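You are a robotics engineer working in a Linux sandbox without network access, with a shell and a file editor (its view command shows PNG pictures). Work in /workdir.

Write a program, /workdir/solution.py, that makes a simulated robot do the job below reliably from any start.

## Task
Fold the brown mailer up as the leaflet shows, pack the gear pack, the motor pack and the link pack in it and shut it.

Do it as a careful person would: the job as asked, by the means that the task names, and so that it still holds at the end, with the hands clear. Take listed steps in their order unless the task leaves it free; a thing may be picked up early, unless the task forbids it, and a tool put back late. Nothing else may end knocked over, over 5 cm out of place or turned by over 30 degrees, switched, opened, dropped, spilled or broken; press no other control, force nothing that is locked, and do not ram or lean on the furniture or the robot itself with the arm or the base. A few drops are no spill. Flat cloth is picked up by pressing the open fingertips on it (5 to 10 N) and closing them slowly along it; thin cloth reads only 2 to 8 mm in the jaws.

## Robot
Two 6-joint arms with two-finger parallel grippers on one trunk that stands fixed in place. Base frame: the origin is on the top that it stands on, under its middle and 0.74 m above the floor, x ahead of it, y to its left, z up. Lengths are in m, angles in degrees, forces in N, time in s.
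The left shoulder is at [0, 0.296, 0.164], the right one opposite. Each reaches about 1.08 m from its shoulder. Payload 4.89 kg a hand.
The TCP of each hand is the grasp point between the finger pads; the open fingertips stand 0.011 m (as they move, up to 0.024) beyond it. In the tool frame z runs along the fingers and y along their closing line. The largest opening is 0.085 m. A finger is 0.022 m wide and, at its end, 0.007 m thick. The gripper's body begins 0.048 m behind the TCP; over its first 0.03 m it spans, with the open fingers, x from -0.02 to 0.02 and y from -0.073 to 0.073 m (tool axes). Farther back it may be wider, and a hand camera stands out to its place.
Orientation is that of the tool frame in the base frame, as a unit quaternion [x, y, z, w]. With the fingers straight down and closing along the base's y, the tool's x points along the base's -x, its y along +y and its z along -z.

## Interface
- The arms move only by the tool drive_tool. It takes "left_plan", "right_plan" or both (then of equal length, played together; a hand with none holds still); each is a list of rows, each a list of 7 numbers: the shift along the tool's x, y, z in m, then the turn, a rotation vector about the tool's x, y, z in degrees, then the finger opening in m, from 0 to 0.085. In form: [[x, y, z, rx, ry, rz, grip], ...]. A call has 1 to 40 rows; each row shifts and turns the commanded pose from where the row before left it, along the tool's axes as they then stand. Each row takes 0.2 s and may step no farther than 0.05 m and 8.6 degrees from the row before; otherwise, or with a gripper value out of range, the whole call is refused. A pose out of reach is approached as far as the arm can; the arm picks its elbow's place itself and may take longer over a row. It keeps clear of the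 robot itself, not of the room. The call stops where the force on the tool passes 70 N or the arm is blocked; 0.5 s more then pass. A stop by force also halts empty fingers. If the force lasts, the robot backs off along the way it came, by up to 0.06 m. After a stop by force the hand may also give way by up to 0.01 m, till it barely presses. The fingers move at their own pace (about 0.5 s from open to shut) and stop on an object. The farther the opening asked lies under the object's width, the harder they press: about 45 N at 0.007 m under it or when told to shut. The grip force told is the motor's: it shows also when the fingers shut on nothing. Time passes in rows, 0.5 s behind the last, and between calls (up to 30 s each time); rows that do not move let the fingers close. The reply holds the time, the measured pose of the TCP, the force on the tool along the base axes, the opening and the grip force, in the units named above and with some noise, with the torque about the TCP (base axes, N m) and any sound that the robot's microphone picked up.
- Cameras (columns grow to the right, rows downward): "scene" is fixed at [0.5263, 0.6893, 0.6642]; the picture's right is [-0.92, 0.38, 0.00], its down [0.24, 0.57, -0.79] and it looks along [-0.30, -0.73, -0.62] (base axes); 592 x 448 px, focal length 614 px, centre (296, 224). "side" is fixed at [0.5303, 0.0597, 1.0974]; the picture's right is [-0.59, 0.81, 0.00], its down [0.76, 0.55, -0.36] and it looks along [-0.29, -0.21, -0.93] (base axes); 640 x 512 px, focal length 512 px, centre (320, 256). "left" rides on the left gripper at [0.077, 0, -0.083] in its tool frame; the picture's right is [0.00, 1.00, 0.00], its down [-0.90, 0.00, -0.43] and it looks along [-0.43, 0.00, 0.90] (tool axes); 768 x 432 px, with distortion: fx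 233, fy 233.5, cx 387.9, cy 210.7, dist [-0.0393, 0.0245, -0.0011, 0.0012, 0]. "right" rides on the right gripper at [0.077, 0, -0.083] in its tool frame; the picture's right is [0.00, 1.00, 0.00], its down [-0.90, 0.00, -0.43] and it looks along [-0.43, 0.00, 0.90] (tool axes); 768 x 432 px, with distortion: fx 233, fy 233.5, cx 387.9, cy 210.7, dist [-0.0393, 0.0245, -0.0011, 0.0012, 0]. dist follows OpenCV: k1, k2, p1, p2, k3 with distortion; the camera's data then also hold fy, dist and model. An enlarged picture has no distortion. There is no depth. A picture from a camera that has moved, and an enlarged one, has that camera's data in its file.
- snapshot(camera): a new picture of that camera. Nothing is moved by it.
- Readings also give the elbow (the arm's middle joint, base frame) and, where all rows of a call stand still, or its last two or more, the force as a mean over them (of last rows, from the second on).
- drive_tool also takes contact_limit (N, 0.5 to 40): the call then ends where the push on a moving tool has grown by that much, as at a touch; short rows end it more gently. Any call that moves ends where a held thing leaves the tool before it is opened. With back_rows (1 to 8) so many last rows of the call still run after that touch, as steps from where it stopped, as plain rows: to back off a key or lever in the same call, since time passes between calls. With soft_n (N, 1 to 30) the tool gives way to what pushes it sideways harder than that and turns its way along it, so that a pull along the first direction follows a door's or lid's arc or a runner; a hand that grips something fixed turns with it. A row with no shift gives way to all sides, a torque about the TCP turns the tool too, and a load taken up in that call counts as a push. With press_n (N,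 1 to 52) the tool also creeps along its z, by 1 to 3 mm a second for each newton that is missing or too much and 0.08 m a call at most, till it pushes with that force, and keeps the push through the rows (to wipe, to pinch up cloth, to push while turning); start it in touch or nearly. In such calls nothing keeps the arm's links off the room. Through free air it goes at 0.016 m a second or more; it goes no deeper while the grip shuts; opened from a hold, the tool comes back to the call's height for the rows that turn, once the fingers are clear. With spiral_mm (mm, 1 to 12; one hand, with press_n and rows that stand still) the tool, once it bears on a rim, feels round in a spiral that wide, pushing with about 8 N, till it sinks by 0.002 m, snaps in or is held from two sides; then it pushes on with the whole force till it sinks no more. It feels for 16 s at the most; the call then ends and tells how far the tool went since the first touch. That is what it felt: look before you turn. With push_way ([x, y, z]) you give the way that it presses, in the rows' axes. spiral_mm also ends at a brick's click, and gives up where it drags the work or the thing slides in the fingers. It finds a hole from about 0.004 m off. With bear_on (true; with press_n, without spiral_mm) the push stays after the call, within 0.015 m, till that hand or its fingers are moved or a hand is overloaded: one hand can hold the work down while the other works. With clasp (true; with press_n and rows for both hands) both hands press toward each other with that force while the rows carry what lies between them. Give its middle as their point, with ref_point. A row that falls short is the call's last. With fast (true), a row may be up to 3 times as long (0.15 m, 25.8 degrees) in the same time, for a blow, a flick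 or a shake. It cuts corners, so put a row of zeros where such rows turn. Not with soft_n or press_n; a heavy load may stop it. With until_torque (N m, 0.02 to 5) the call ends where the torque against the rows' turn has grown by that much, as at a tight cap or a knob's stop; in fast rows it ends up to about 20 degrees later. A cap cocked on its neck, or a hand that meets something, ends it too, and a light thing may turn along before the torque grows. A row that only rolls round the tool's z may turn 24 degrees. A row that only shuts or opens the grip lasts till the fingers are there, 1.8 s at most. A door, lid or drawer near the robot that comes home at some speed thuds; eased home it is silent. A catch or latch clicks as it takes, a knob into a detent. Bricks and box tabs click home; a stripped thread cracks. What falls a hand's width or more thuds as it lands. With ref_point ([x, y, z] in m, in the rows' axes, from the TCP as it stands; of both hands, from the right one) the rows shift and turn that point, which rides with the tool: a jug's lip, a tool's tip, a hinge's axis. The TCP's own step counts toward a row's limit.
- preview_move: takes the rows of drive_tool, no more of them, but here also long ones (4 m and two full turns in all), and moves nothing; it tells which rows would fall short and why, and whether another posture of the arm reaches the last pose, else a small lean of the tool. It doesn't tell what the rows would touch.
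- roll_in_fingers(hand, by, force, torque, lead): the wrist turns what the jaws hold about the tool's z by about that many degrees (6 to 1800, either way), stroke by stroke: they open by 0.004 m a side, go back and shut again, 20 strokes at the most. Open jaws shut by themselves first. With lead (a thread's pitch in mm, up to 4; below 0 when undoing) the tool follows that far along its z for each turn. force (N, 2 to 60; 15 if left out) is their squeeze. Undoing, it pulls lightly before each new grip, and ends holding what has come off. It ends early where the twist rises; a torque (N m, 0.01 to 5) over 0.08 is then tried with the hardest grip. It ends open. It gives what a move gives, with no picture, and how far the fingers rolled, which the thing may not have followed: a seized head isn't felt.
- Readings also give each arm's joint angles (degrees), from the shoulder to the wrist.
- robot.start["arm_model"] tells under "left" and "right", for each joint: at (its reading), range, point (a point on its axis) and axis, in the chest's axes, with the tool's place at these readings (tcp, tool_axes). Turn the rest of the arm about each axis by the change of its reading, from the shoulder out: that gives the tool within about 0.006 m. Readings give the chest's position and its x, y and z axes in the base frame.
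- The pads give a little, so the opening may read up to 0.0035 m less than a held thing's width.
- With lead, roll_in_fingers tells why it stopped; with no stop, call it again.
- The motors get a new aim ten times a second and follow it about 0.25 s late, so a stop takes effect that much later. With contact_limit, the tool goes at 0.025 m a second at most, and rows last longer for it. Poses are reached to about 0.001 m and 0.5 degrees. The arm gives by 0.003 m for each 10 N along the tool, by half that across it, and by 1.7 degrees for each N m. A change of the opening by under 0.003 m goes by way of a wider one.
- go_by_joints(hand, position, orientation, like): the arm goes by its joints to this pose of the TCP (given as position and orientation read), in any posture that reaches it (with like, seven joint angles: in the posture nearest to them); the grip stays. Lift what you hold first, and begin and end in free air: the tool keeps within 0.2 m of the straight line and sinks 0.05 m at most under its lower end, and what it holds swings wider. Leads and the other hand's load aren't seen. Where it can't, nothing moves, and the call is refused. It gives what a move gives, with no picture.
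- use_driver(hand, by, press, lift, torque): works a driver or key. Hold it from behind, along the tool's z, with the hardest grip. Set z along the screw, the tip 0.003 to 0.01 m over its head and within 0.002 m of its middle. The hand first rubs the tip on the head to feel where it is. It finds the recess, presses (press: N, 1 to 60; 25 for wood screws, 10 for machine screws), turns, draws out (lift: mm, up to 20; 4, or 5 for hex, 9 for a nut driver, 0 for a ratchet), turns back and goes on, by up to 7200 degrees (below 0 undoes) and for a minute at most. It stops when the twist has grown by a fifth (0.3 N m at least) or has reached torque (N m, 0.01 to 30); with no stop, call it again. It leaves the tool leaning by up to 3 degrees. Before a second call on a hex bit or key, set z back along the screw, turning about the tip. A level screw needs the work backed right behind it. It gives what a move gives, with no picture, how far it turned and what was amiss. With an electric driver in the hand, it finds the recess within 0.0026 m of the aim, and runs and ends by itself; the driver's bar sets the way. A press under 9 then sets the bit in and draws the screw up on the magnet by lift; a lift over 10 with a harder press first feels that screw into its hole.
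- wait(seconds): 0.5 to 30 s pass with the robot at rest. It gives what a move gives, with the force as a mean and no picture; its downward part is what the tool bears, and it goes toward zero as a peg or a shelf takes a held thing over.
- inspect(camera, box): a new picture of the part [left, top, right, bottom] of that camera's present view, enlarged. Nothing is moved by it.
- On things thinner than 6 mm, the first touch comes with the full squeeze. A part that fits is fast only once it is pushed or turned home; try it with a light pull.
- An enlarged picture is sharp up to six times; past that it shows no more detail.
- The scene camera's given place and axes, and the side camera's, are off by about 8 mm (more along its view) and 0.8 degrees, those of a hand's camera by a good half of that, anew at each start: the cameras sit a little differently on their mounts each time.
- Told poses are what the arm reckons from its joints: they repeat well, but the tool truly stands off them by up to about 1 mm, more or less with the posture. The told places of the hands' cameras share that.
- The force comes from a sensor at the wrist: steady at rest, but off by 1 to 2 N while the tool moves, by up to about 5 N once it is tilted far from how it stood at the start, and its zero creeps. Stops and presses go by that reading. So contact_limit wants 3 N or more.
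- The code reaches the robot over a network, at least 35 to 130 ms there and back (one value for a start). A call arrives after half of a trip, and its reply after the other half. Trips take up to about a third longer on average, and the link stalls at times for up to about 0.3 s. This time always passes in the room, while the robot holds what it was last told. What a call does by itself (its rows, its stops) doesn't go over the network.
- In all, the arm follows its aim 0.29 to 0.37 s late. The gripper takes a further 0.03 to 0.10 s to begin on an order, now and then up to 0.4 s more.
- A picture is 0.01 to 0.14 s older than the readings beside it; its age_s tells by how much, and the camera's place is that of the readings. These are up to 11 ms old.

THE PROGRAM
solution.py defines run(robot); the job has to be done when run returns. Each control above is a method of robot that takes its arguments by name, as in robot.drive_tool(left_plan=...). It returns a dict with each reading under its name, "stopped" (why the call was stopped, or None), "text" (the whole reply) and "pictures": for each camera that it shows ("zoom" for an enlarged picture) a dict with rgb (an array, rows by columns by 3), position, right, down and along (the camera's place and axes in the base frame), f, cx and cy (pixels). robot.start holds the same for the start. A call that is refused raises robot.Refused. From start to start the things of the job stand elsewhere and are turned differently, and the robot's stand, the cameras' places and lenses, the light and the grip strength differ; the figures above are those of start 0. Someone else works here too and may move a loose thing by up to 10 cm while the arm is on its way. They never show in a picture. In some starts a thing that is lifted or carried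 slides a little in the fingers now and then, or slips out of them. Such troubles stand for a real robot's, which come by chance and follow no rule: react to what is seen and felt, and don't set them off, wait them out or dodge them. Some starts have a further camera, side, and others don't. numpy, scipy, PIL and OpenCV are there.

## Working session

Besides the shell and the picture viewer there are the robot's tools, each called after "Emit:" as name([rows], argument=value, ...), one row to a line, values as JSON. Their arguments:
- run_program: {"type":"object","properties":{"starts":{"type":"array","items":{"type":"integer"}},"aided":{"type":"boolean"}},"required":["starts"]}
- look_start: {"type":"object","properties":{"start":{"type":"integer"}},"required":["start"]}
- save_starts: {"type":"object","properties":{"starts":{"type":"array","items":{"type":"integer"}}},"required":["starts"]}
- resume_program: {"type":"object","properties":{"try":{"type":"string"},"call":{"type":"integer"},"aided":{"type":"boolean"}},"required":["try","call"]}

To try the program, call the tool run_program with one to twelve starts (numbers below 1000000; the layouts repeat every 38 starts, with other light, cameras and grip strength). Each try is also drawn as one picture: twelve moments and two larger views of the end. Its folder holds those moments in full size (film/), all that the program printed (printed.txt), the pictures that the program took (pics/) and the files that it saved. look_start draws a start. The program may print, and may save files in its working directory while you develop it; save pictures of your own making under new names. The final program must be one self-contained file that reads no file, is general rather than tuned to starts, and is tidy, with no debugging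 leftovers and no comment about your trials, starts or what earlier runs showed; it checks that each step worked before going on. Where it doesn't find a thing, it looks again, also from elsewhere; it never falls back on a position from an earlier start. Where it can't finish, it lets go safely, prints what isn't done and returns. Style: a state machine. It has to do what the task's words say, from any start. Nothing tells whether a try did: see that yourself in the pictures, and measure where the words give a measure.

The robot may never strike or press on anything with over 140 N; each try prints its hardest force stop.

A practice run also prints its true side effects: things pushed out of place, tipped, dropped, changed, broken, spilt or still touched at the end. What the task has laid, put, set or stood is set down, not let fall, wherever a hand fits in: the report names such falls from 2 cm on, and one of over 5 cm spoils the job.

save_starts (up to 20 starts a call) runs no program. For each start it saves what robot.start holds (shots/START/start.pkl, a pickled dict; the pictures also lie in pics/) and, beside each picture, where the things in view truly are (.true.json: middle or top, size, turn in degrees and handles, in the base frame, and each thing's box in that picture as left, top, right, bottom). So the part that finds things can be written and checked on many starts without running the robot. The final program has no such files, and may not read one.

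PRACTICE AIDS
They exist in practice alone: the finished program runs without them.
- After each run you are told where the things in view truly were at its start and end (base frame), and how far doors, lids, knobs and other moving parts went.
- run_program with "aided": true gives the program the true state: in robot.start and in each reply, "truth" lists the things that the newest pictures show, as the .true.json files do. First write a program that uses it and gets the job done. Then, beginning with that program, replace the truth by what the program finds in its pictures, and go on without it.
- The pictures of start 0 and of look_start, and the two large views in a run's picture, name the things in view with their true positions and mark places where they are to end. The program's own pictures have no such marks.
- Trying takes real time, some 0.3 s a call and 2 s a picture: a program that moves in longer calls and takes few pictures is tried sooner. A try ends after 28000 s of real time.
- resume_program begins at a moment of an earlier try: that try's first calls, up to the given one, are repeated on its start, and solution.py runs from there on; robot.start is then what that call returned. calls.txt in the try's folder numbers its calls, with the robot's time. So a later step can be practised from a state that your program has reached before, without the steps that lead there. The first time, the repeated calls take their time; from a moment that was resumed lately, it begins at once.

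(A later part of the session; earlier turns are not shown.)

```bash
cd /workdir && ls && wc -l dev/parts/* && cat /tmp/scan/10.txt | tail -40 | cut -c1-220; cat dev/scanrep; cat dev/scan; cat dev/build
```

```text
dev
pics
runs
shots
solution.py
start0
  142 dev/parts/a_head.py
  281 dev/parts/b_rig.py
   72 dev/parts/c_model.py
  337 dev/parts/c_sight.py
  319 dev/parts/d_fold.py
  110 dev/parts/e_lid.py
  202 dev/parts/f_packs.py
  216 dev/parts/g_job.py
    2 dev/parts/z_run.py
 1681 total
32 54s set_down L(-392.0,40.6,25.6) F(0,0,-0) w43   | motor(375,-401,32,-90,0)
        pk 4.0 0 left pada|motor pack 20.9, left padb|motor pack 20.9  
33 57s set_down L(-392.0,40.6,2.3) F(0,0,0) w43 TOUCH  | motor(375,-401,8,-90,0)
        pk 1.8 0 left pada|motor pack 20.9, left padb|motor pack 20.9  
34 58s set_down L(-392.0,40.5,5.5) F(0,-0,0) w58   | 
        pk 0.6 0 left pada|motor pack 19.1, left padb|motor pack 19.0  
35 59s put L(-392.0,40.6,99.7) F(0,-0,0) w58   | 
   SEE (306,-12,106.0) q=0.97 err(-0.1,-0.5,-0.0)
Trouble with raising the front wall: a pose is out of reach
37 60s release R(-485.5,-104.2,320.0) F(0,-0,0) w85   | 
38 61s let_go R(-485.5,-104.2,330.0) F(-0,0,0) w85   | 
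39 61s release L(-392.0,40.6,103.1) F(-0,-0,-0) w72   | 
40 62s let_go L(-392.0,40.6,204.7) F(-0,-0,0) w72   | 
        pk 9.9 0    WARN {'left reach': np.float64(0.006), 'left q2': -17}
   SEE (306,-12,106.0) q=0.97 err(-0.1,-0.5,-0.0) FW=0/0 RFE=0/0 LFE=0/0
Trouble with raising the front wall: a pose is out of reach
41 63s release R(-485.5,-104.2,330.0) F(0,-0,0) w85   | 
42 64s let_go R(-485.5,-104.2,340.0) F(-0,0,0) w85   | 
43 64s release L(-392.0,40.6,209.3) F(-0,-0,-0) w85   | 
        pk 0.2 0    WARN {'left reach': np.float64(0.006), 'left q2': -18}
44 65s let_go L(-392.0,40.6,219.3) F(-0,-0,0) w85   | 
        pk 2.9 0    WARN {'left jump': 37, 'left reach': np.float64(0.009)}
   SEE (306,-12,106.0) q=0.97 err(-0.1,-0.5,-0.0) FW=0/0 RFE=0/0 LFE=0/0
Trouble with raising the front wall: a pose is out of reach
45 66s release R(-485.5,-104.2,340.0) F(-0,0,0) w85   | 
46 67s let_go R(-485.5,-104.2,350.0) F(-0,0,0) w85   | 
47 67s release L(-392.0,40.6,219.3) F(0,0,0) w85   | 
        pk 0 0    WARN {'left reach': np.float64(0.009)}
48 68s let_go L(-392.0,40.6,229.3) F(-0,-0,0) w85   | 
        pk 2.9 0    WARN {'left reach': np.float64(0.012)}
   SEE (306,-12,106.0) q=0.97 err(-0.1,-0.5,-0.0) FW=0/0 RFE=0/0 LFE=0/0
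Trouble with raising the front wall: a pose is out of reach
49 69s release R(-485.5,-104.2,350.0) F(0,-0,0) w85   | 
50 69s let_go R(-485.5,-104.2,360.0) F(-0,0,0) w85   | 
51 70s release L(-392.0,40.6,229.3) F(0,0,0) w85   | 
        pk 0 0    WARN {'left reach': np.float64(0.012)}
52 71s let_go L(-392.0,40.6,239.3) F(-0,-0,0) w85   | 
        pk 2.9 0    WARN {'left reach': np.float64(0.015)}
Not done: raising the front wall, raising the back wall, folding the right ears in, folding the left ears in, raising the left side wall, raising the right side wall, rolling the right inner wall over, rolling the left i
END brown(306,-12,2,106,0) gear (273,-391,8,79,0) motor(375,-401,8,-90,0) link (401,400,8,180,0)
#!/usr/bin/env python3
import sys,re,collections
for s in sys.argv[1:] or range(38):
    t=open(f'/tmp/scan/{s}.txt').read(); w={}
    for l in re.findall('WARN (.*)',t):
        for k,v in eval(l).items():
            if 'table' not in k and not('cam-sh' in k and v>15): w[k]=min(w.get(k,999),v)
    print(s,re.findall('== (.*)',t)[-1],dict(collections.Counter(x[:90] for x in re.findall(r'(?:Trouble with |\w*Error)(.*)',t))) or '',w or '',end=' | ')
print()
#!/bin/bash
# dev/scan until-state starts...
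u=$1; shift; mkdir -p /tmp/scan; cd /workdir
printf '%s\n' "$@" | xargs -P2 -I{} sh -c "OMP_NUM_THREADS=1 timeout 500 python3 dev/lj.py {} - $u > /tmp/scan/{}.txt 2>&1"
#!/bin/bash
# dev/build [experiment file]: without one, the final program
cd /workdir
if [ -n "$1" ]; then cat dev/parts/[a-h]_*.py dev/aid.py "$1" > solution.py; else cat dev/parts/*.py > solution.py; fi
python3 -m py_compile solution.py && wc -l solution.py; rm -rf __pycache__
```

```bash
cd /workdir && cat dev/parts/a_head.py dev/parts/b_rig.py
```

```text
"""Fold a roll-end mailer, put three packs in it and shut it.

The job is a state machine (class Job). One hand holds the card down while the other
bends each crease so far past square that it springs back to where it belongs.

Lengths are in mm and angles in degrees, except in the calls to the robot. The mailer's
frame has its origin under the middle of its floor, x along the hinge of the lid, y toward
the lid and z up. A `side` is the sign of x in that frame and an `end` the sign of y.
"""
import re
from collections import defaultdict, namedtuple
from contextlib import suppress
from enum import Enum
from functools import partial
from itertools import chain, product

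import cv2
import numpy as np
from scipy.ndimage import map_coordinates
from scipy.spatial.transform import Rotation

HANDS = ('left', 'right')
FLANK = {'left': 1, 'right': -1}
SIGNS = (1, -1)
X, Y, Z = np.eye(3)

Pose = namedtuple('Pose', 'p R grip')


class Trouble(Exception):
    """A step did not go as it should."""


# ---------------------------------------------------------------- geometry

def sin(angle):
    return np.sin(np.radians(angle))


def cos(angle):
    return np.cos(np.radians(angle))


def bearing(x, y):
    return np.degrees(np.arctan2(y, x))


def wrap(angle, period=360):
    return (angle + period / 2) % period - period / 2


def vec(*parts):
    return np.array(parts, float)


def unit(v):
    return np.asarray(v, float) / np.linalg.norm(v)


def rot(axis, angle):
    return Rotation.from_rotvec(unit(axis) * angle, degrees=True).as_matrix()


def turn_between(R0, R1):
    """The rotation vector from R0 to R1, in the axes of R0."""
    return Rotation.from_matrix(R0.T @ R1).as_rotvec(degrees=True)


def blend(a, b, share):
    part = Rotation.from_rotvec(turn_between(a.R, b.R) * share, degrees=True).as_matrix()
    return Pose(a.p + (b.p - a.p) * share, a.R @ part, a.grip + (b.grip - a.grip) * share)


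def shifted(pose, by):
    return pose._replace(p=pose.p + by)


def other(hand):
    return HANDS[hand == 'left']


def finger_reach(grip):
    """How far the fingertips stand beyond the TCP at this opening."""
    return np.interp(grip, (0, 15, 30, 50, 70, 85), (23.9, 24.2, 23.4, 20.6, 16.0, 10.7))


def regrip(pose, grip):
    """The pose with another opening and the fingertips as far out as before."""
    return Pose(pose.p + pose.R[:, 2] * (finger_reach(pose.grip) - finger_reach(grip)), pose.R, grip)


class Frame:
    """A place and heading on the table, in which poses of the fingertips are given."""

    def __init__(self, x, y, yaw):
        self.origin, self.yaw, self.R = vec(x, y, 0), yaw, rot(Z, yaw)

    def to_base(self, points):
        return np.asarray(points, float) @ self.R.T + self.origin

    def to_local(self, points):
        return (points - self.origin) @ self.R

    def pose(self, tip, camera, grip=0, lean=(0, 0), edge=None, jaw=None):
        """The pose that puts the fingertips at `tip`.

        The wrist leans from upright toward `lean` by that vector's length, and the hand's
        camera stands out toward `camera`. The point meant is the middle between the tips,
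        or their rim toward `edge`, or the inside of the one finger that lies toward `jaw`.
        """
        tilt = np.hypot(*lean)
        along = -(rot((-lean[1], lean[0], 0), tilt) @ Z if tilt else Z)
        across = unit(np.cross(along, camera))
        R = self.R @ np.column_stack([np.cross(across, along), across, along])
        return Pose(self.to_base(tip) - R @ self._on_tip(R, grip, edge, jaw), R, grip)

    def tip(self, pose, edge=None, jaw=None):
        """Where the fingertips of a pose are, in this frame."""
        return self.to_local(pose.p + pose.R @ self._on_tip(pose.R, pose.grip, edge, jaw))

    def swung(self, pose, pivot, angle, axis=X):
        """The pose turned about a line in this frame."""
        R, pivot = rot(self.R @ axis, angle), self.to_base(pivot)
        return Pose(pivot + R @ (pose.p - pivot), R @ pose.R, pose.grip)

    def _on_tip(self, R, grip, edge, jaw):
        point = Z * finger_reach(grip)
        if edge is not None:
            point += np.clip(4 * R.T @ self.R @ unit(edge), -1, 1) * (11, 7, 0)
        if jaw is not None:
            point[1] = np.sign(R[:, 1] @ self.R @ jaw) * grip / 2
        return point


ROOM = Frame(0, 0, 0)


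def rest_pose(hand):
    """Where a hand waits, out of the other's way."""
    return ROOM.pose((540, FLANK[hand] * 450, 320), -X, 85)


# ---------------------------------------------------------------- arms

def segment_gap(a, b):
    """The clearance between two capsules, each given as (end, end, radius)."""
    u, v, w = a[1] - a[0], b[1] - b[0], a[0] - b[0]
    uu, uv, vv, uw, vw = u @ u, u @ v, v @ v, u @ w, v @ w
    s = min(max((uv * vw - vv * uw) / (uu * vv - uv * uv + 1e-6), 0), 1)
    t = min(max((uv * s + vw) / vv, 0), 1)
    s = min(max((uv * t - uw) / uu, 0), 1)
    return np.linalg.norm(w + s * u - t * v) - a[2] - b[2]


class Arm:
    """The kinematics of one arm, from the model that the robot gives."""

    JOINTS = [0, 1, 3, 4, 5, 6]
    WRIST = 240
    ROOM = 27
    ELBOW_FOLD = 160
    # Behind the robot are a wall and what leans on it: the elbow keeps off the one, the rest ahead of a slope.
    ELBOW_ROOM = 195
    BACK = unit((1, 0, 0.78))
    MAST = ((vec(0, 0, 0), vec(0, 0, 800), 25), (vec(-50, 0, 85), vec(50, 0, 85), 30),
            (vec(0, 0, 0), vec(0, 0, 20), 50))

    def __init__(self, model, chest):
        self.at = np.array(model['at'])[self.JOINTS]
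        self.limits = np.array(model['range'])[self.JOINTS]
        self.limits[2] = np.clip(self.limits[2], -self.ELBOW_FOLD, self.ELBOW_FOLD)
        self.points = (np.array(model['point'])[self.JOINTS] + chest) * 1000
        self.axes = np.array([unit(model['axis'][j]) for j in self.JOINTS])
        self.tcp = (np.array(model['tcp']) + chest) * 1000
        self.tool = Rotation.from_matrix(np.array(model['tool_axes']).T).as_matrix()

    def forward(self, joints):
        """The tool's place and axes, and a point on and the axis of each joint."""
        R, t, points, axes = np.eye(3), np.zeros(3), [], []
        turns = Rotation.from_rotvec(self.axes * (joints - self.at)[:, None], degrees=True)
        for point, axis, turn in zip(self.points, self.axes, turns.as_matrix()):
            points.append(R @ point + t)
            axes.append(R @ axis)
            t, R = t + R @ (point - turn @ point), R @ turn
        return R @ self.tcp + t, R @ self.tool, np.array(points), np.array(axes)

    def inverse(self, pose, joints=None):
        """The joints for a pose, with the elbow up and the wrist over the hand; or None."""
        wrist = pose.p - self.WRIST * pose.R[:, 2]
        if joints is None:
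            swing = bearing(*(wrist - self.points[0])[:2]) - bearing(*(self.tcp - self.points[0])[:2])
            heading = wrap(self.at[0] + swing * self.axes[0, 2] - 10)
            joints = vec(heading, 0, 120, 120, 90, heading)
            twist = self.forward(joints)[1].T @ pose.R
            roll = bearing(twist[0, 0] + twist[1, 1], twist[1, 0] - twist[0, 1])
            joints[5] += roll * np.sign(self.axes[5] @ self.tool[:, 2])
        for _ in range(30):
            p, R, points, axes = self.forward(joints)
            p = p - self.WRIST * R[:, 2]
            miss = np.r_[(wrist - p) / 1000, Rotation.from_matrix(pose.R @ R.T).as_rotvec()]
            if np.abs(miss).max() < 3e-4:
                return np.r_[joints[:5], wrap(joints[5])]
            J = np.vstack([np.cross(axes, p - points).T / 1000, axes.T])
            step = np.degrees(J.T @ np.linalg.solve(J @ J.T + 1e-5 * np.eye(6), miss))
            joints = joints + step * min(1, 20 / np.abs(step).max())
        return None

    def links(self, joints, grip=85):
        """Capsules round the foot, shoulder, upper arm, elbow, forearm, wrist, camera and fingers."""
        p, R, at, _ = self.forward(joints)
        out, along = unit(at[1] - at[0]), R[:, 2]
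        elbow = at[2] + out * ((at[1] - at[2]) @ out)
        wrist = at[5] + along * ((at[4] - at[5]) @ along)
        return [(at[0] * (1, 1, 0), at[0], 74), (at[0], at[1] + 15 * out, 60), (at[1], elbow, 50),
                (elbow + 15 * out, at[2], 60), (at[2], at[3], 42),
                (at[3] - 25 * unit(at[4] - at[3]), at[4], 42),
                (at[4] - 25 * unit(wrist - at[4]), wrist, 42),
                (wrist - 25 * along, p - 110 * along, 42),
                (p + R @ (80, 0, -96), p + R @ (40, 0, -120), 20),
                *[(p + R @ (0, finger * (30 + 0.3 * grip), -50), p + R @ (0, finger * (2 + grip / 2), 5), 29)
                  for finger in SIGNS]]

    def room(self, joints, grip=85):
        """How far a posture is from trouble: the least clearance, in mm or degrees."""
        if joints is None:
            return -100.0
        links = self.links(joints, grip)
        gaps = [segment_gap(a, b) for a, b in product(links[4:], self.MAST)]
        gaps += [segment_gap(a, b) for a, b in product(links[5:], links[:3])]
        gaps += [segment_gap(a, links[4]) for a in links[7:]]
        gaps += [min(a[2], b[2]) - radius for a, b, radius in links[4:7]]
        gaps += [min(a @ self.BACK, b @ self.BACK) + 60 - radius for a, b, radius in links[4:]]
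        gaps += [min(links[3][0][0], links[3][1][0]) + self.ELBOW_ROOM + self.ROOM]
        return min(*gaps, 20 + 2 * np.min(np.c_[joints - self.limits[:, 0], self.limits[:, 1] - joints]))

    def crossing(self, a, b, joints):
        """Poses between two others: on a straight line, or round the arm's foot where that is in the way."""
        first, last = self.inverse(a, joints), self.inverse(b)
        if first is None or last is None:
            raise Trouble('a pose is out of reach')
        count = int(max(np.linalg.norm(b.p - a.p) / 70, np.abs(last - first).max() / 15,
                        np.linalg.norm(turn_between(a.R, b.R)) / 15)) + 1
        shares = np.arange(1, count) / count
        postures = [first + (last - first) * share for share in shares]
        room_at = partial(self.room, grip=b.grip)
        enough = min(self.ROOM + 8, room_at(first) - 1, room_at(last) - 1)

        def bent(share, joints, bulge):
            (p, R, _, _), line = self.forward(joints), a.p + (b.p - a.p) * share
            if bulge is None:
                return Pose(line, R, 0)
            p += bulge * sin(180 * share) ** 0.6 * unit((p - self.points[0]) * (1, 1, 0))
            return Pose(vec(*p[:2], max(p[2], line[2])), R, 0)

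        tried = []
        for bulge in (None, 0, 40, 90):
            way = [bent(share, joints, bulge) for share, joints in zip(shares, postures)]
            room = min(map(room_at, map(self.inverse, way, postures)), default=enough)
            if room >= enough:
                return way
            tried.append((room, way))
        return max(tried, key=lambda entry: entry[0])[1]


class Rig:
    """Both arms: turns lists of poses into rows and keeps the newest readings."""

    ROW_TIME = 0.2

    def __init__(self, robot):
        self.robot, self.reading = robot, robot.start
        chest = np.array(robot.start['chest position'])
        self.arms = {hand: Arm(robot.start['arm_model'][hand], chest) for hand in HANDS}
        self.aim = {hand: self.pose(hand) for hand in HANDS}
        self.loaded = set()
        self.clicks = 0

    def pose(self, hand):
        return Pose(np.array(self.reading[hand + '_position']) * 1000,
                    Rotation.from_quat(self.reading[hand + '_orientation']).as_matrix(),
                    float(np.clip(self.reading[hand + '_width'] * 1000, 0, 85)))

    def force(self, hand):
        return np.array(self.reading[hand + '_ft_force'])

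    def joints(self, hand):
        return np.array(self.reading[hand + '_joint angles'])[Arm.JOINTS]

    def room(self, hand, *poses):
        arm = self.arms[hand]
        return min(arm.room(arm.inverse(pose), pose.grip) for pose in poses)

    def move(self, hand, *poses, **options):
        """Take one hand through the poses; see `drive`."""
        return self.drive({hand: poses}, **options)

    def drive(self, ways, speed=100, turn=40, flow=False, rest=0, **options):
        """Take the hands through their poses; True where a contact limit ended the move.

        With `flow` the poses are samples of one curve, else each is a corner.
        """
        steps = {hand: self._steps(self.aim[hand], poses, speed, turn, flow, options.get('fast'))
                 for hand, poses in ways.items()}
        count = max(map(len, steps.values())) + rest
        steps = {hand: way + way[-1:] * (count - len(way)) for hand, way in steps.items()}
        done = restarts = 0
        while done < count:
            stop = self._send({hand: way[done:done + 40] for hand, way in steps.items()}, options)
            if not stop:
                done += 40
            elif 'as much as was asked' in stop:
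                return True
            elif 'left the tool' in stop and not self.loaded & set(ways) and restarts < 4:
                row = re.search(r'row (\d+)', stop)
                ahead = done + (int(row.group(1)) - 1 if row else 0)
                joins = {hand: self._steps(self.aim[hand], [way[ahead]], speed, turn, False, False)
                         for hand, way in steps.items()}
                longest = max(map(len, joins.values()))
                steps = {hand: way + way[-1:] * (longest - len(way)) + steps[hand][ahead + 1:]
                         for hand, way in joins.items()}
                done, count, restarts = 0, count - ahead - 1 + longest, restarts + 1
            else:
                raise Trouble(stop)
        for hand in ways:
            self._settle(hand)
        return False

    def _settle(self, hand):
        """Make up for what a hand has fallen short by."""
        goal = self.aim[hand]
        for _ in range(3):
            if not self._astray(hand):
                return
            self.take_stock(hand)
            if self._send({hand: self._steps(self.aim[hand], [goal], 60, 30, False, False)[:40]}, {}):
                break
        self.take_stock(hand)
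        raise Trouble(f'the {hand} hand fell short of its aim')

    def _astray(self, hand):
        """Whether a hand is farther from its aim than the load on it explains."""
        pose, aim, load = self.pose(hand), self.aim[hand], np.linalg.norm(self.force(hand))
        return (np.linalg.norm(pose.p - aim.p) > 2.8 + 0.6 * load
                or np.linalg.norm(turn_between(pose.R, aim.R)) > 1.5 + 0.15 * load)

    def take_stock(self, hand):
        """Reckon the next move from where the hand is, not from where it was sent."""
        self.aim[hand] = self.pose(hand)._replace(grip=self.aim[hand].grip)

    def overhead(self, hand, pose, height):
        """The pose lifted to a height: straight up or, if the arm's shoulder is in the way, outward too."""
        out = unit((pose.p - self.arms[hand].points[1]) * (1, 1, 0))
        lifted = [shifted(pose, max(height - pose.p[2], 0) * (Z + slope * out)) for slope in (0, 0.25, 0.5)]
        enough = min(Arm.ROOM, self.room(hand, pose) - 1)
        return next((top for top in lifted if self.room(hand, top, blend(pose, top, 0.5)) >= enough), lifted[0])

    def travel(self, goals, over):
        """Go through free air: up to the height `over`, across, and down to the goals."""
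        ways = {}
        for hand, goal in goals.items():
            a, b = self.overhead(hand, self.aim[hand], over), self.overhead(hand, goal, over)
            way = self.arms[hand].crossing(a, b, self.joints(hand))
            ways[hand] = [a, *[pose._replace(grip=goal.grip) for pose in way], b, goal]
        if self.loaded & set(goals):
            self.drive(ways, speed=180)
        else:
            self.drive(ways, speed=360, turn=110, fast=True)

    def press(self, hand, force, stroke=0):
        """Push down with this force, along a stroke or on the spot, and keep pushing afterwards."""
        self.move(hand, shifted(self.aim[hand], stroke), speed=40, rest=4, press_n=force, bear_on=True,
                  push_way=[float(-part) for part in self.aim[hand].R[2]])

    def _steps(self, start, poses, speed, turn, flow, pause):
        """One pose for each row of a move."""
        corners = [start, *poses]
        rows = [max(np.linalg.norm(b.p - a.p) / speed, np.linalg.norm(turn_between(a.R, b.R)) / turn,
                    abs(b.grip - a.grip) / 500, 1e-6) / self.ROW_TIME for a, b in zip(corners, corners[1:])]
        steps = []
        if flow:
            marks = np.r_[0, np.cumsum(rows)]
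            for mark in np.linspace(0, marks[-1], int(np.ceil(marks[-1])) + 1)[1:]:
                k = min(np.searchsorted(marks, mark) - 1, len(rows) - 1)
                steps.append(blend(corners[k], corners[k + 1], (mark - marks[k]) / rows[k]))
        else:
            heading = np.zeros(3)
            for a, b, length in zip(corners, corners[1:], rows):
                if length < 1e-3:
                    continue
                count, way = int(np.ceil(length)), b.p - a.p
                if pause:
                    # Fast rows cut corners, so the hand waits there: the longer, the sharper the corner.
                    straight = np.linalg.norm(heading) * np.linalg.norm(way)
                    steps += [a for corner in (22, 60) if heading @ way < cos(corner) * straight]
                steps += [blend(a, b, k / count) for k in range(1, count + 1)]
                heading = way
        grip, final = start.grip, poses[-1].grip
        for k, step in enumerate(steps):
            # The gripper opens wider on its way whenever it is told a change of under 3 mm.
            wanted = final if abs(step.grip - final) < 3.2 else step.grip
            grip = wanted if abs(wanted - grip) >= 3.2 else grip
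            steps[k] = step._replace(grip=grip)
        return steps or [start]

    def _send(self, steps, options):
        plans, aims = {}, dict(self.aim)
        for hand, way in steps.items():
            plans[hand + '_plan'] = [
                [float(x) for x in (*a.R.T @ (b.p - a.p) / 1000, *turn_between(a.R, b.R), b.grip / 1000)]
                for a, b in zip([self.aim[hand], *way], way)]
            aims[hand] = way[-1]
        try:
            self.reading = self.robot.drive_tool(**plans, **options)
        except self.robot.Refused as refusal:
            raise Trouble(f'a move was refused: {refusal}') from refusal
        self.aim = aims
        self.clicks += 'click' in self.reading['text']
        if self.reading['stopped'] or 'press_n' in options:
            for hand in steps:
                self.take_stock(hand)
        return self.reading['stopped']
```

```bash
cd /workdir && cat dev/parts/c_model.py dev/parts/c_sight.py
```

```text
# ---------------------------------------------------------------- the things

HALF_LENGTH, HALF_WIDTH, DEPTH, CARD = 108.3, 66.5, 73.0, 3.0
LID_LENGTH = 129.0
STRIP = ('outer', 'ridge', 'inner')
PACKS = {'gear': vec(90, 55, 16), 'link': vec(70, 48, 16), 'motor': vec(80, 44, 17)}

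Panel = namedtuple('Panel', 'parent hinge axis outline')
Bend = namedtuple('Bend', 'crease expected least', defaults=[-180])


def blank():
    """The panels of the flat blank, each after the one that it hangs on."""
    def mirrored(half):
        return half + [(-x, y) for x, y in reversed(half)]

    def strip(side, half):
        return [(side * x, y) for y, x in mirrored([(y, x) for x, y in half])]

    panels = {'floor': (None, (0, 0), X, mirrored([(108.3, -66.5), (108.3, 66.5)]))}
    for end in SIGNS:
        panels['wall', end] = 'floor', (0, end * 66.5), end * X, mirrored([(105, end * 66.5), (105, end * 139.5)])
    panels['lid'] = ('wall', 1), (0, 139.5), X, mirrored([(97, 139.5), (97, 268.5)])
    panels['tuck'] = 'lid', (0, 268.5), X, mirrored([(92, 268.5), (92, 318), (87, 330), (75, 335)])
    for side in SIGNS:
        axis = -side * Y
        for end in SIGNS:
            panels['ear', side, end] = ('wall', end), (side * 105, 0), axis, [
                (side * x, end * y) for x, y in ((105, 69.5), (167, 69.5), (167, 122), (142, 135), (105, 138))]
        panels['outer', side] = 'floor', (side * 108.3, 0), axis, strip(side, [(108.3, 67.5), (181.3, 67.5)])
        panels['ridge', side] = ('outer', side), (side * 181.3, 0), axis, strip(side, [(181.3, 63.4), (188, 63.4)])
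        panels['inner', side] = ('ridge', side), (side * 188, 0), axis, strip(
            side, [(188, 63.2), (259, 60.5), (259, 47), (261.5, 46), (261.5, 24.5), (259, 23.5)])
        panels['wing', side] = 'lid', (side * 97, 0), axis, [
            (side * x, y) for x, y in ((97, 141.5), (110, 144), (123, 151), (140, 166.6), (160.5, 196),
                                       (160.5, 239.5), (97, 262))]
    return {name: Panel(parent, vec(*hinge, CARD / 2), axis, np.c_[outline, np.full(len(outline), CARD / 2)])
            for name, (parent, hinge, axis, outline) in panels.items()}


PANELS = blank()


def unfold(angles):
    """The turn and shift that take each panel from the flat blank to its place at these angles."""
    places = {None: (np.eye(3), np.zeros(3))}
    turns = Rotation.from_rotvec([panel.axis * angles.get(name, 0) for name, panel in PANELS.items()], degrees=True)
    for (name, panel), turn in zip(PANELS.items(), turns.as_matrix()):
        R, t = places[panel.parent]
        places[name] = R @ turn, t + R @ (panel.hinge - turn @ panel.hinge)
    return [places[name] for name in PANELS]


def mailer_shape(angles):
    """The corners of each panel in the mailer's frame."""
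    return [panel.outline @ R.T + t for panel, (R, t) in zip(PANELS.values(), unfold(angles))]


def block(size):
    """The corners of a block that stands over the origin."""
    return np.array(list(product((-0.5, 0.5), (-0.5, 0.5), (0, 1)))) * size


def rim_points(spacing=5):
    """Points along the rims of the flat blank: their panel's number, their place and the rim's way."""
    rims = [(number, a + (b - a) * share, unit(b - a))
            for number, panel in enumerate(PANELS.values())
            for a, b in zip(panel.outline, np.roll(panel.outline, 1, axis=0))
            for share in np.linspace(0, 1, int(np.linalg.norm(b - a) / spacing) + 2)[1:-1]]
    return tuple(map(np.array, zip(*rims)))


# ---------------------------------------------------------------- sight

def grid(xs, ys, spacing, height=0):
    x, y = np.meshgrid(np.arange(*xs, spacing), np.arange(*ys, spacing))
    return np.c_[x.ravel(), y.ravel(), np.full(x.size, height)].astype(float)


class Camera:
    """What has been learnt of a camera: the table's colour in it and the error of its mount."""

    def __init__(self):
        self.white, self.mount = None, np.zeros(6)


class View:
    """One picture. Its colours are log ratios: `warm` is nil on the table, `rosy` on table and card."""

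    def __init__(self, picture, camera, hand=None):
        self.camera = camera
        self.position = np.array(picture['position']) * 1000
        self.axes = np.array([picture[key] for key in ('right', 'down', 'along')])
        self.focal = vec(picture['f'], picture.get('fy') or picture['f'])
        self.centre = vec(picture['cx'], picture['cy']) - 0.5
        self.dist = np.zeros(5) if picture.get('dist') is None else picture['dist']
        rgb = cv2.GaussianBlur(np.asarray(picture['rgb'], np.float32), (0, 0), 0.7)
        self.size = rgb.shape[:2]
        if camera.white is None:
            seen = self.sample(rgb, grid((100, 350), (-460, 460), 10))
            grey = seen[(seen.min(axis=1) > 40) & (seen.min(axis=1) > 0.75 * seen.max(axis=1))]
            camera.white = np.median(grey / grey.mean(axis=1)[:, None], axis=0) if len(grey) else np.ones(3)
        red, green, blue = np.moveaxis(np.log(rgb / camera.white.astype(np.float32) + 4), 2, 0)
        self.warm, self.rosy = red - blue, 0.59 * red + 0.41 * blue - green
        self.hidden = (red < np.log(50)) & (np.abs(self.warm) < 0.3) & (self.rosy < 0.15)
        self.hidden = cv2.morphologyEx(self.hidden.astype(np.uint8), cv2.MORPH_OPEN, np.ones((5, 5))) > 0
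        if hand is not None:
            self.hidden |= self.paint(gripper_shape(hand)) > 0

    def project(self, points):
        """Columns and rows of points in the base frame."""
        mount = self.camera.mount
        seen = ((points - self.position) @ self.axes.T - mount[:3]) @ cv2.Rodrigues(np.radians(mount[3:]))[0]
        x, y = (seen[:, :2] / np.maximum(seen[:, 2:], 1)).T
        r2 = np.minimum(x * x + y * y, 5)
        k1, k2, p1, p2, k3 = self.dist
        swell = 1 + r2 * (k1 + r2 * (k2 + r2 * k3)) + 2 * np.clip(p1 * y + p2 * x, -0.1, 0.1)
        return np.c_[x * swell + p2 * r2, y * swell + p1 * r2] * self.focal + self.centre

    def sample(self, image, points):
        """The values of an image at points in the base frame; zero out of view."""
        column, row = np.rint(self.project(points)).astype(int).T
        inside = (row >= 0) & (row < self.size[0]) & (column >= 0) & (column < self.size[1])
        return (image[row * inside, column * inside].T * inside).T

    def paint(self, solids):
        """The pixels that these convex solids cover."""
        canvas = np.zeros(self.size, np.uint8)
        corners = np.rint(8 * np.clip(self.project(np.vstack(solids)), -3000, 3000)).astype(np.int32)
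        for part in np.split(corners, np.cumsum([len(solid) for solid in solids[:-1]], dtype=int)):
            cv2.fillConvexPoly(canvas, cv2.convexHull(part), 1, shift=3)
        return canvas

    def votes(self, thing):
        """For each pixel: 1 where a thing shows, -1 where it does not and 0 where it could be hidden."""
        if thing == 'mailer':
            shows = (self.warm > 0.3) & (np.abs(self.rosy) < 0.11)
        elif thing == 'gear':
            shows = filled((self.warm < -0.3) & (self.rosy > -0.03 - 0.12 * self.warm ** 2) & (self.rosy < 0.11))
        else:
            weight = np.clip(self.rosy - 0.2, 0, 0.2) * ~self.hidden
            pink = cv2.GaussianBlur((self.rosy - 0.625 * self.warm) * weight, (0, 0), 5) > 0
            shows = filled((self.rosy > 0.11) & ~self.hidden & {'link': pink, 'motor': ~pink, 'either': True}[thing])
        return np.where(self.hidden, 0, np.where(shows, 1, -1)).astype(np.int8)


def filled(mask):
    """The larger patches of a mask with their hollows filled: a pack's colour runs round a white label."""
    whole = np.zeros(mask.shape, np.uint8)
    for patch in cv2.findContours(mask.astype(np.uint8), cv2.RETR_EXTERNAL, cv2.CHAIN_APPROX_SIMPLE)[0]:
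        if cv2.contourArea(patch) > 40:
            cv2.fillConvexPoly(whole, cv2.convexHull(patch), 1)
    return whole > 0


def gripper_shape(pose):
    """Solids round the fingers and the palm, a little too large."""
    half, reach = pose.grip / 2, finger_reach(pose.grip)
    tip = [(17, half - 6, reach + 7), (17, half + 14, reach + 7), (19, half - 6, reach - 42), (19, half + 24, reach - 38)]
    link = [(22, half - 6, reach - 42), (22, half + 36, reach - 42), (24, 80, -70), (24, 4, -72)]
    palm = [(24, 0, -56), (24, 34, -56), (24, 34, -75), (24, 0, -75)]
    return [np.array([(flank * x, finger * y, z) for x, y, z in part for flank in SIGNS]) @ pose.R.T + pose.p
            for part in (tip, link, palm) for finger in SIGNS]


def agreement(polls, frame, shape):
    """The sum of the votes under a shape's outline, over pairs of a view and its votes."""
    solids = [frame.to_base(solid) for solid in shape]
    return sum(cv2.sumElems(view.paint(solids).view(np.int8) * votes)[0] for view, votes in polls)


def climb(polls, frame, shape, steps, radius):
    """Shift and turn a shape, by ever smaller steps, to where it agrees best with the votes."""
    place = vec(*frame.origin[:2], frame.yaw)
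    best = agreement(polls, frame, shape)
    for step in steps:
        moved = True
        while moved:
            moved = False
            for way, sign in product(np.diag((step, step, np.degrees(step / radius))), SIGNS):
                score = agreement(polls, Frame(*place + sign * way), shape)
                if score > best:
                    best, place, moved = score, place + sign * way, True
    return Frame(*place), best


class OutlineFit:
    """Fits the mailer's place, the angles of its creases and the cameras' mounts to its outline."""

    NUMBER, POINT, WAY = rim_points()

    def __init__(self, views, frame, angles, slack, cameras=()):
        self.views, self.angles, self.creases, self.cameras = views, dict(angles), list(slack), cameras
        self.start = np.concatenate([(*frame.origin[:2], frame.yaw), [angles.get(name, 0) for name in slack],
                                     *[camera.mount for camera in cameras]])
        self.spread = np.concatenate([(20, 20, 10), list(slack.values()), *[(6, 6, 6, 1, 1, 1)] * len(cameras)])
        values = self.start.copy()
        for reach in (9, 6, 4, 3, 3):
            self._adopt(values)
            matches = [self._match(view, reach) for view in views]
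            miss = self._miss(matches, values)
            slopes = np.column_stack([(self._miss(matches, values + 0.05 * way) - miss) / 0.05
                                      for way in np.eye(len(values))])
            step = np.zeros(len(values))
            for _ in range(8):
                weights = 0.2 / (1 + ((miss + slopes @ step) / (reach / 5)) ** 2)
                step = np.linalg.solve(slopes.T * weights @ slopes + np.diag(self.spread ** -2.0),
                                       (self.start - values) / self.spread ** 2 - slopes.T * weights @ miss)
            values += step
        self.residual = self._miss(matches, values)
        self.matched = np.sum(np.abs(self.residual) < 1.5)
        self.share = self.matched / max(sum(match[-1] for match in matches), 1)
        self.matches = matches

    def _adopt(self, values):
        self.frame = Frame(*values[:3])
        self.angles.update(zip(self.creases, values[3:]))
        for camera, mount in zip(self.cameras, values[3 + len(self.creases):].reshape(-1, 6)):
            camera.mount = mount.copy()
        self.turns, shifts = (np.array(part)[self.NUMBER] for part in zip(*unfold(self.angles)))
        self.points = self.frame.to_base(np.einsum('nij,nj->ni', self.turns, self.POINT) + shifts)

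    def _match(self, view, reach):
        """Look across each rim that should stand against the background for the place where the card ends."""
        faces = self.turns[:, :, 2] @ self.frame.R.T
        skin = faces * CARD / 2 * np.sign(np.sum(faces * (view.position - self.points), axis=1))[:, None]
        at = view.project(self.points + skin)
        way = view.project(self.points + skin + np.einsum('nij,nj->ni', self.turns, self.WAY) @ self.frame.R.T) - at
        out = way[:, ::-1] * (1, -1) / (np.linalg.norm(way, axis=1)[:, None] + 1e-9)

        def across(image, offsets, beyond):
            where = at[:, None] + out[:, None] * np.reshape(offsets, (-1, 1))
            return map_coordinates(image.astype(np.float32), where.T[::-1], order=1, cval=beyond).T

        covered = across(view.paint([self.frame.to_base(solid) for solid in mailer_shape(self.angles)]),
                         (-6, -3.5, 3.5, 6), 0) @ (1, 1, -1, -1)
        out *= np.sign(covered)[:, None]
        offsets = np.arange(-reach - 1.5, reach + 1.6, 0.5)
        due = (np.abs(covered) > 1.9) & (across(view.hidden, offsets, 1).max(axis=1) < 0.5)
        profile = across(np.clip(view.warm, 0, 0.55), offsets, 0)
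        drop = profile[:, :-6] - profile[:, 6:]
        peak = np.argmax(drop, axis=1)
        found = due & (drop.max(axis=1) > 0.17) & (peak > 0) & (peak < drop.shape[1] - 1)
        hump = np.clip(drop - 0.7 * drop.max(axis=1)[:, None], 0, None)
        hump *= np.abs(np.arange(drop.shape[1]) - peak[:, None]) < 5
        edge = at + out * (hump @ offsets[3:-3] / (hump.sum(axis=1) + 1e-9))[:, None]
        return found, skin[found], edge[found], out[found], due.sum()

    def _miss(self, matches, values):
        self._adopt(values)
        return np.concatenate([np.sum((view.project(self.points[found] + skin) - edge) * out, axis=1)
                               for view, (found, skin, edge, out, _) in zip(self.views, matches)])


def find_mailer(views, angles, near=None):
    """The mailer's rough place: sought from `near`, or else all over the table."""
    polls, shape = [(view, view.votes('mailer')) for view in views], mailer_shape(angles)
    if near is None:
        cells = grid((-50, 520), (-500, 500), 10, CARD)
        cells = cells[sum(view.sample(votes, cells) for view, votes in polls) > 0]
        if len(cells) < 100:
            raise Trouble('the mailer is not in sight')
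        middle = np.mean([panel.mean(axis=0) for panel in shape], axis=0)
        near = max((Frame(*(cells.mean(axis=0) - rot(Z, yaw) @ middle)[:2], yaw) for yaw in range(-180, 180, 10)),
                   key=lambda frame: agreement(polls, frame, shape))
    return climb(polls, near, shape, (16, 8, 4, 2), 200)[0]


def find_angles(views, frame, expected, former):
    """The angles, after some creases were moved from `former`: those expected, unless others agree clearly better."""
    polls = [(view, view.votes('mailer')) for view in views]

    def best(angles, changes):
        def score(change):
            doubt = max((100 + abs(angle - angles[crease]) for crease, angle in change.items()), default=0)
            return agreement(polls, frame, mailer_shape(angles | change)) - doubt

        return angles | max([{}, *changes], key=score)

    found = best(expected, [former])
    for crease, was in former.items():
        low, high = sorted((was, expected[crease]))
        found = best(found, [{crease: angle} for angle in np.arange(low - 20, high + 16, 4)
                             if abs(angle - found[crease]) > 17])
    return found


def find_pack(views, name, cells):
    """A pack's place on one of the cells, or None."""
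    size = PACKS[name]
    polls, shape = [(view, view.votes(name)) for view in views], [block(size)]
    tally = np.array([view.sample(votes, cells + size[2] * Z) for view, votes in polls])
    cells = cells[2 * (tally > 0).sum(axis=0) > (tally < 0).sum(axis=0)]
    if len(cells) < 12:
        return None
    close = np.linalg.norm(cells[:, None] - cells, axis=2) < 50
    x, y, _ = cells[close[np.argmax(close.sum(axis=1))]].mean(axis=0)
    frame = max((Frame(x, y, yaw) for yaw in range(0, 180, 10)), key=lambda frame: agreement(polls, frame, shape))
    frame = climb(polls, frame, shape, (6, 3, 1.5, 0.6), 35)[0]
    for view, votes in polls:
        if agreement([(view, votes)], frame, shape) > 0.4 * view.paint([frame.to_base(shape[0])]).sum() > 60:
            return frame
    return None


def find_table_edge(views):
    """How far ahead the table ends; infinite where no edge shows."""
    xs, steps = np.arange(300, 580, 2), []
    cells = grid((300, 580), (-480, 480), 2)
    for view in views:
        clear = view.sample(~view.hidden & (np.abs(view.warm) < 0.25), cells).reshape(-1, len(xs))
        warm = view.sample(view.warm, cells).reshape(-1, len(xs))
        steps.append(np.ma.array(warm[:, 6:] - warm[:, :-6], mask=~(clear[:, 6:] & clear[:, :-6])))
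    step = np.convolve(np.ma.median(np.ma.vstack(steps), axis=0).filled(0), np.ones(5) / 5, 'same')
    return xs[np.argmax(step) + 3] if step.max() > 0.04 else np.inf


class Eyes:
    """Takes the pictures and keeps what they showed: the mailer's place and angles, the packs, the table."""

    # Where the left hand looks from: x, y, z and the bearing of its camera. The right hand mirrors it.
    SURVEY = ((430, 230, 280, 5), (300, 190, 250, 90), (330, 190, 220, 180))
    SEARCH = ((330, 330, 260, 180), (220, 130, 240, 135), (370, 480, 250, 150), (430, 230, 280, 5))

    def __init__(self, rig):
        self.rig, self.cameras = rig, defaultdict(Camera)
        self.views, self.box, self.edge = [], None, np.inf
        self.angles, self.packs = dict.fromkeys(PANELS, 0), {}

    def look(self, *names):
        return [View(self.rig.robot.snapshot(camera=name)['pictures'][name], self.cameras[name],
                     self.rig.pose(name) if name in HANDS else None) for name in names]

    def look_from(self, x, y, z, camera, hands=HANDS, middle=0):
        """Take pictures from either side of a middle line; where that lies aside, only the farther hand follows it."""
        goals = {hand: ROOM.pose((x, flank * (y + min(flank * middle, 0)), z), (cos(camera), flank * sin(camera), 0), 85)
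                 for hand, flank in FLANK.items() if hand in hands}
        across = [hand for hand in hands if FLANK[hand] * self.rig.aim[hand].p[1] < -120]
        for group in filter(None, (across, hands)):
            self.rig.travel({hand: goals[hand] for hand in group}, max(z, *[self.rig.aim[hand].p[2] for hand in group]))
        return self.look(*hands)

    def survey(self):
        """Find everything. The flat blank, seen from several sides, also tells how the cameras sit."""
        self.views = views = [view for place in self.SURVEY for view in self.look_from(*place)]
        fit = OutlineFit(views, find_mailer(views, self.angles), self.angles, {}, [self.cameras[hand] for hand in HANDS])
        if fit.share < 0.8:
            self.cameras.clear()
            raise Trouble('the pictures do not agree on where the mailer lies')
        self.box, self.edge = fit.frame, find_table_edge(views)
        self.packs = {name: find_pack(views, name, self.table()) for name in PACKS}

    def table(self):
        """The cells of the table outside the mailer."""
        cells = grid((-80, min(self.edge, 520)), (-660, 660), 5)
        return cells[np.any(np.abs(self.box.to_local(cells)[:, :2]) > (HALF_LENGTH, HALF_WIDTH), axis=1)]

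    def watch(self, *bends, hands=HANDS):
        """Look at the mailer from above, after these bends have been made."""
        expected = self.angles | {bend.crease: bend.expected for bend in bends}
        x, y, _ = self.box.origin
        lid_stands = 60 < expected['wall', 1] + expected['lid'] < 150
        place = (x + 45, 215, 290) if lid_stands else (max(x, 315) - 30, 180, 220)
        self.views = self.look_from(*place, 90, hands, np.clip(y, -60, 60))
        fit = self._fit(self.box, expected)
        angles = find_angles(self.views, fit.frame, fit.angles, {bend.crease: self.angles[bend.crease] for bend in bends})
        if angles != fit.angles:
            fit = self._fit(fit.frame, angles)
        if fit.share < 0.45:
            raise Trouble('the mailer does not look as it should')
        self.box, self.angles = fit.frame, fit.angles

    def confirm(self, hand):
        """Make sure that nobody has moved the mailer since the last look."""
        self.views = self.look(hand)
        fit = self._fit(self.box, self.angles)
        if np.linalg.norm(fit.frame.origin - self.box.origin) > 7 or abs(wrap(fit.frame.yaw - self.box.yaw)) > 3:
            raise Trouble('the mailer has been moved')

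    def _fit(self, frame, angles):
        """The better of two fits: one from where the mailer was, one from where it seems to be."""
        slack = {name: 6 for name, angle in angles.items()
                 if name != 'floor' and not (name[0] in STRIP and angle in (0, 90))}
        fit, rough = OutlineFit(self.views, frame, angles, slack), find_mailer(self.views, angles, frame)
        if np.linalg.norm(rough.origin - fit.frame.origin) < 6 and abs(wrap(rough.yaw - fit.frame.yaw)) < 3:
            return fit
        return max(fit, OutlineFit(self.views, rough, angles, slack), key=lambda fit: fit.share)

    def search(self, name):
        """Find a pack on the table, from one place after another."""
        fixed = [camera for camera in self.rig.robot.start['pictures'] if camera not in HANDS]
        rounds = chain((self.look_from(*place) for place in self.SEARCH), map(self.look, fixed))
        for view in chain.from_iterable(rounds):
            self.packs[name] = find_pack([view], name, self.table())
            if self.packs[name]:
                return
        raise Trouble(f'the {name} pack is not in sight')

    def filling(self, name):
        """How much of the mailer's floor the last pictures show in a pack's colour, in units of that pack's top.

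        In the shade of the walls, red and pink cannot be told apart.
        """
        spacing, (length, width, height) = 3, PACKS[name]
        cells = self.box.to_base(grid((-99, 100), (-63, 64), spacing, CARD + height))
        shows = [view.sample(view.votes(name if name == 'gear' else 'either'), cells) > 0 for view in self.views]
        return np.any(shows, axis=0).sum() * spacing ** 2 / (length * width)
```

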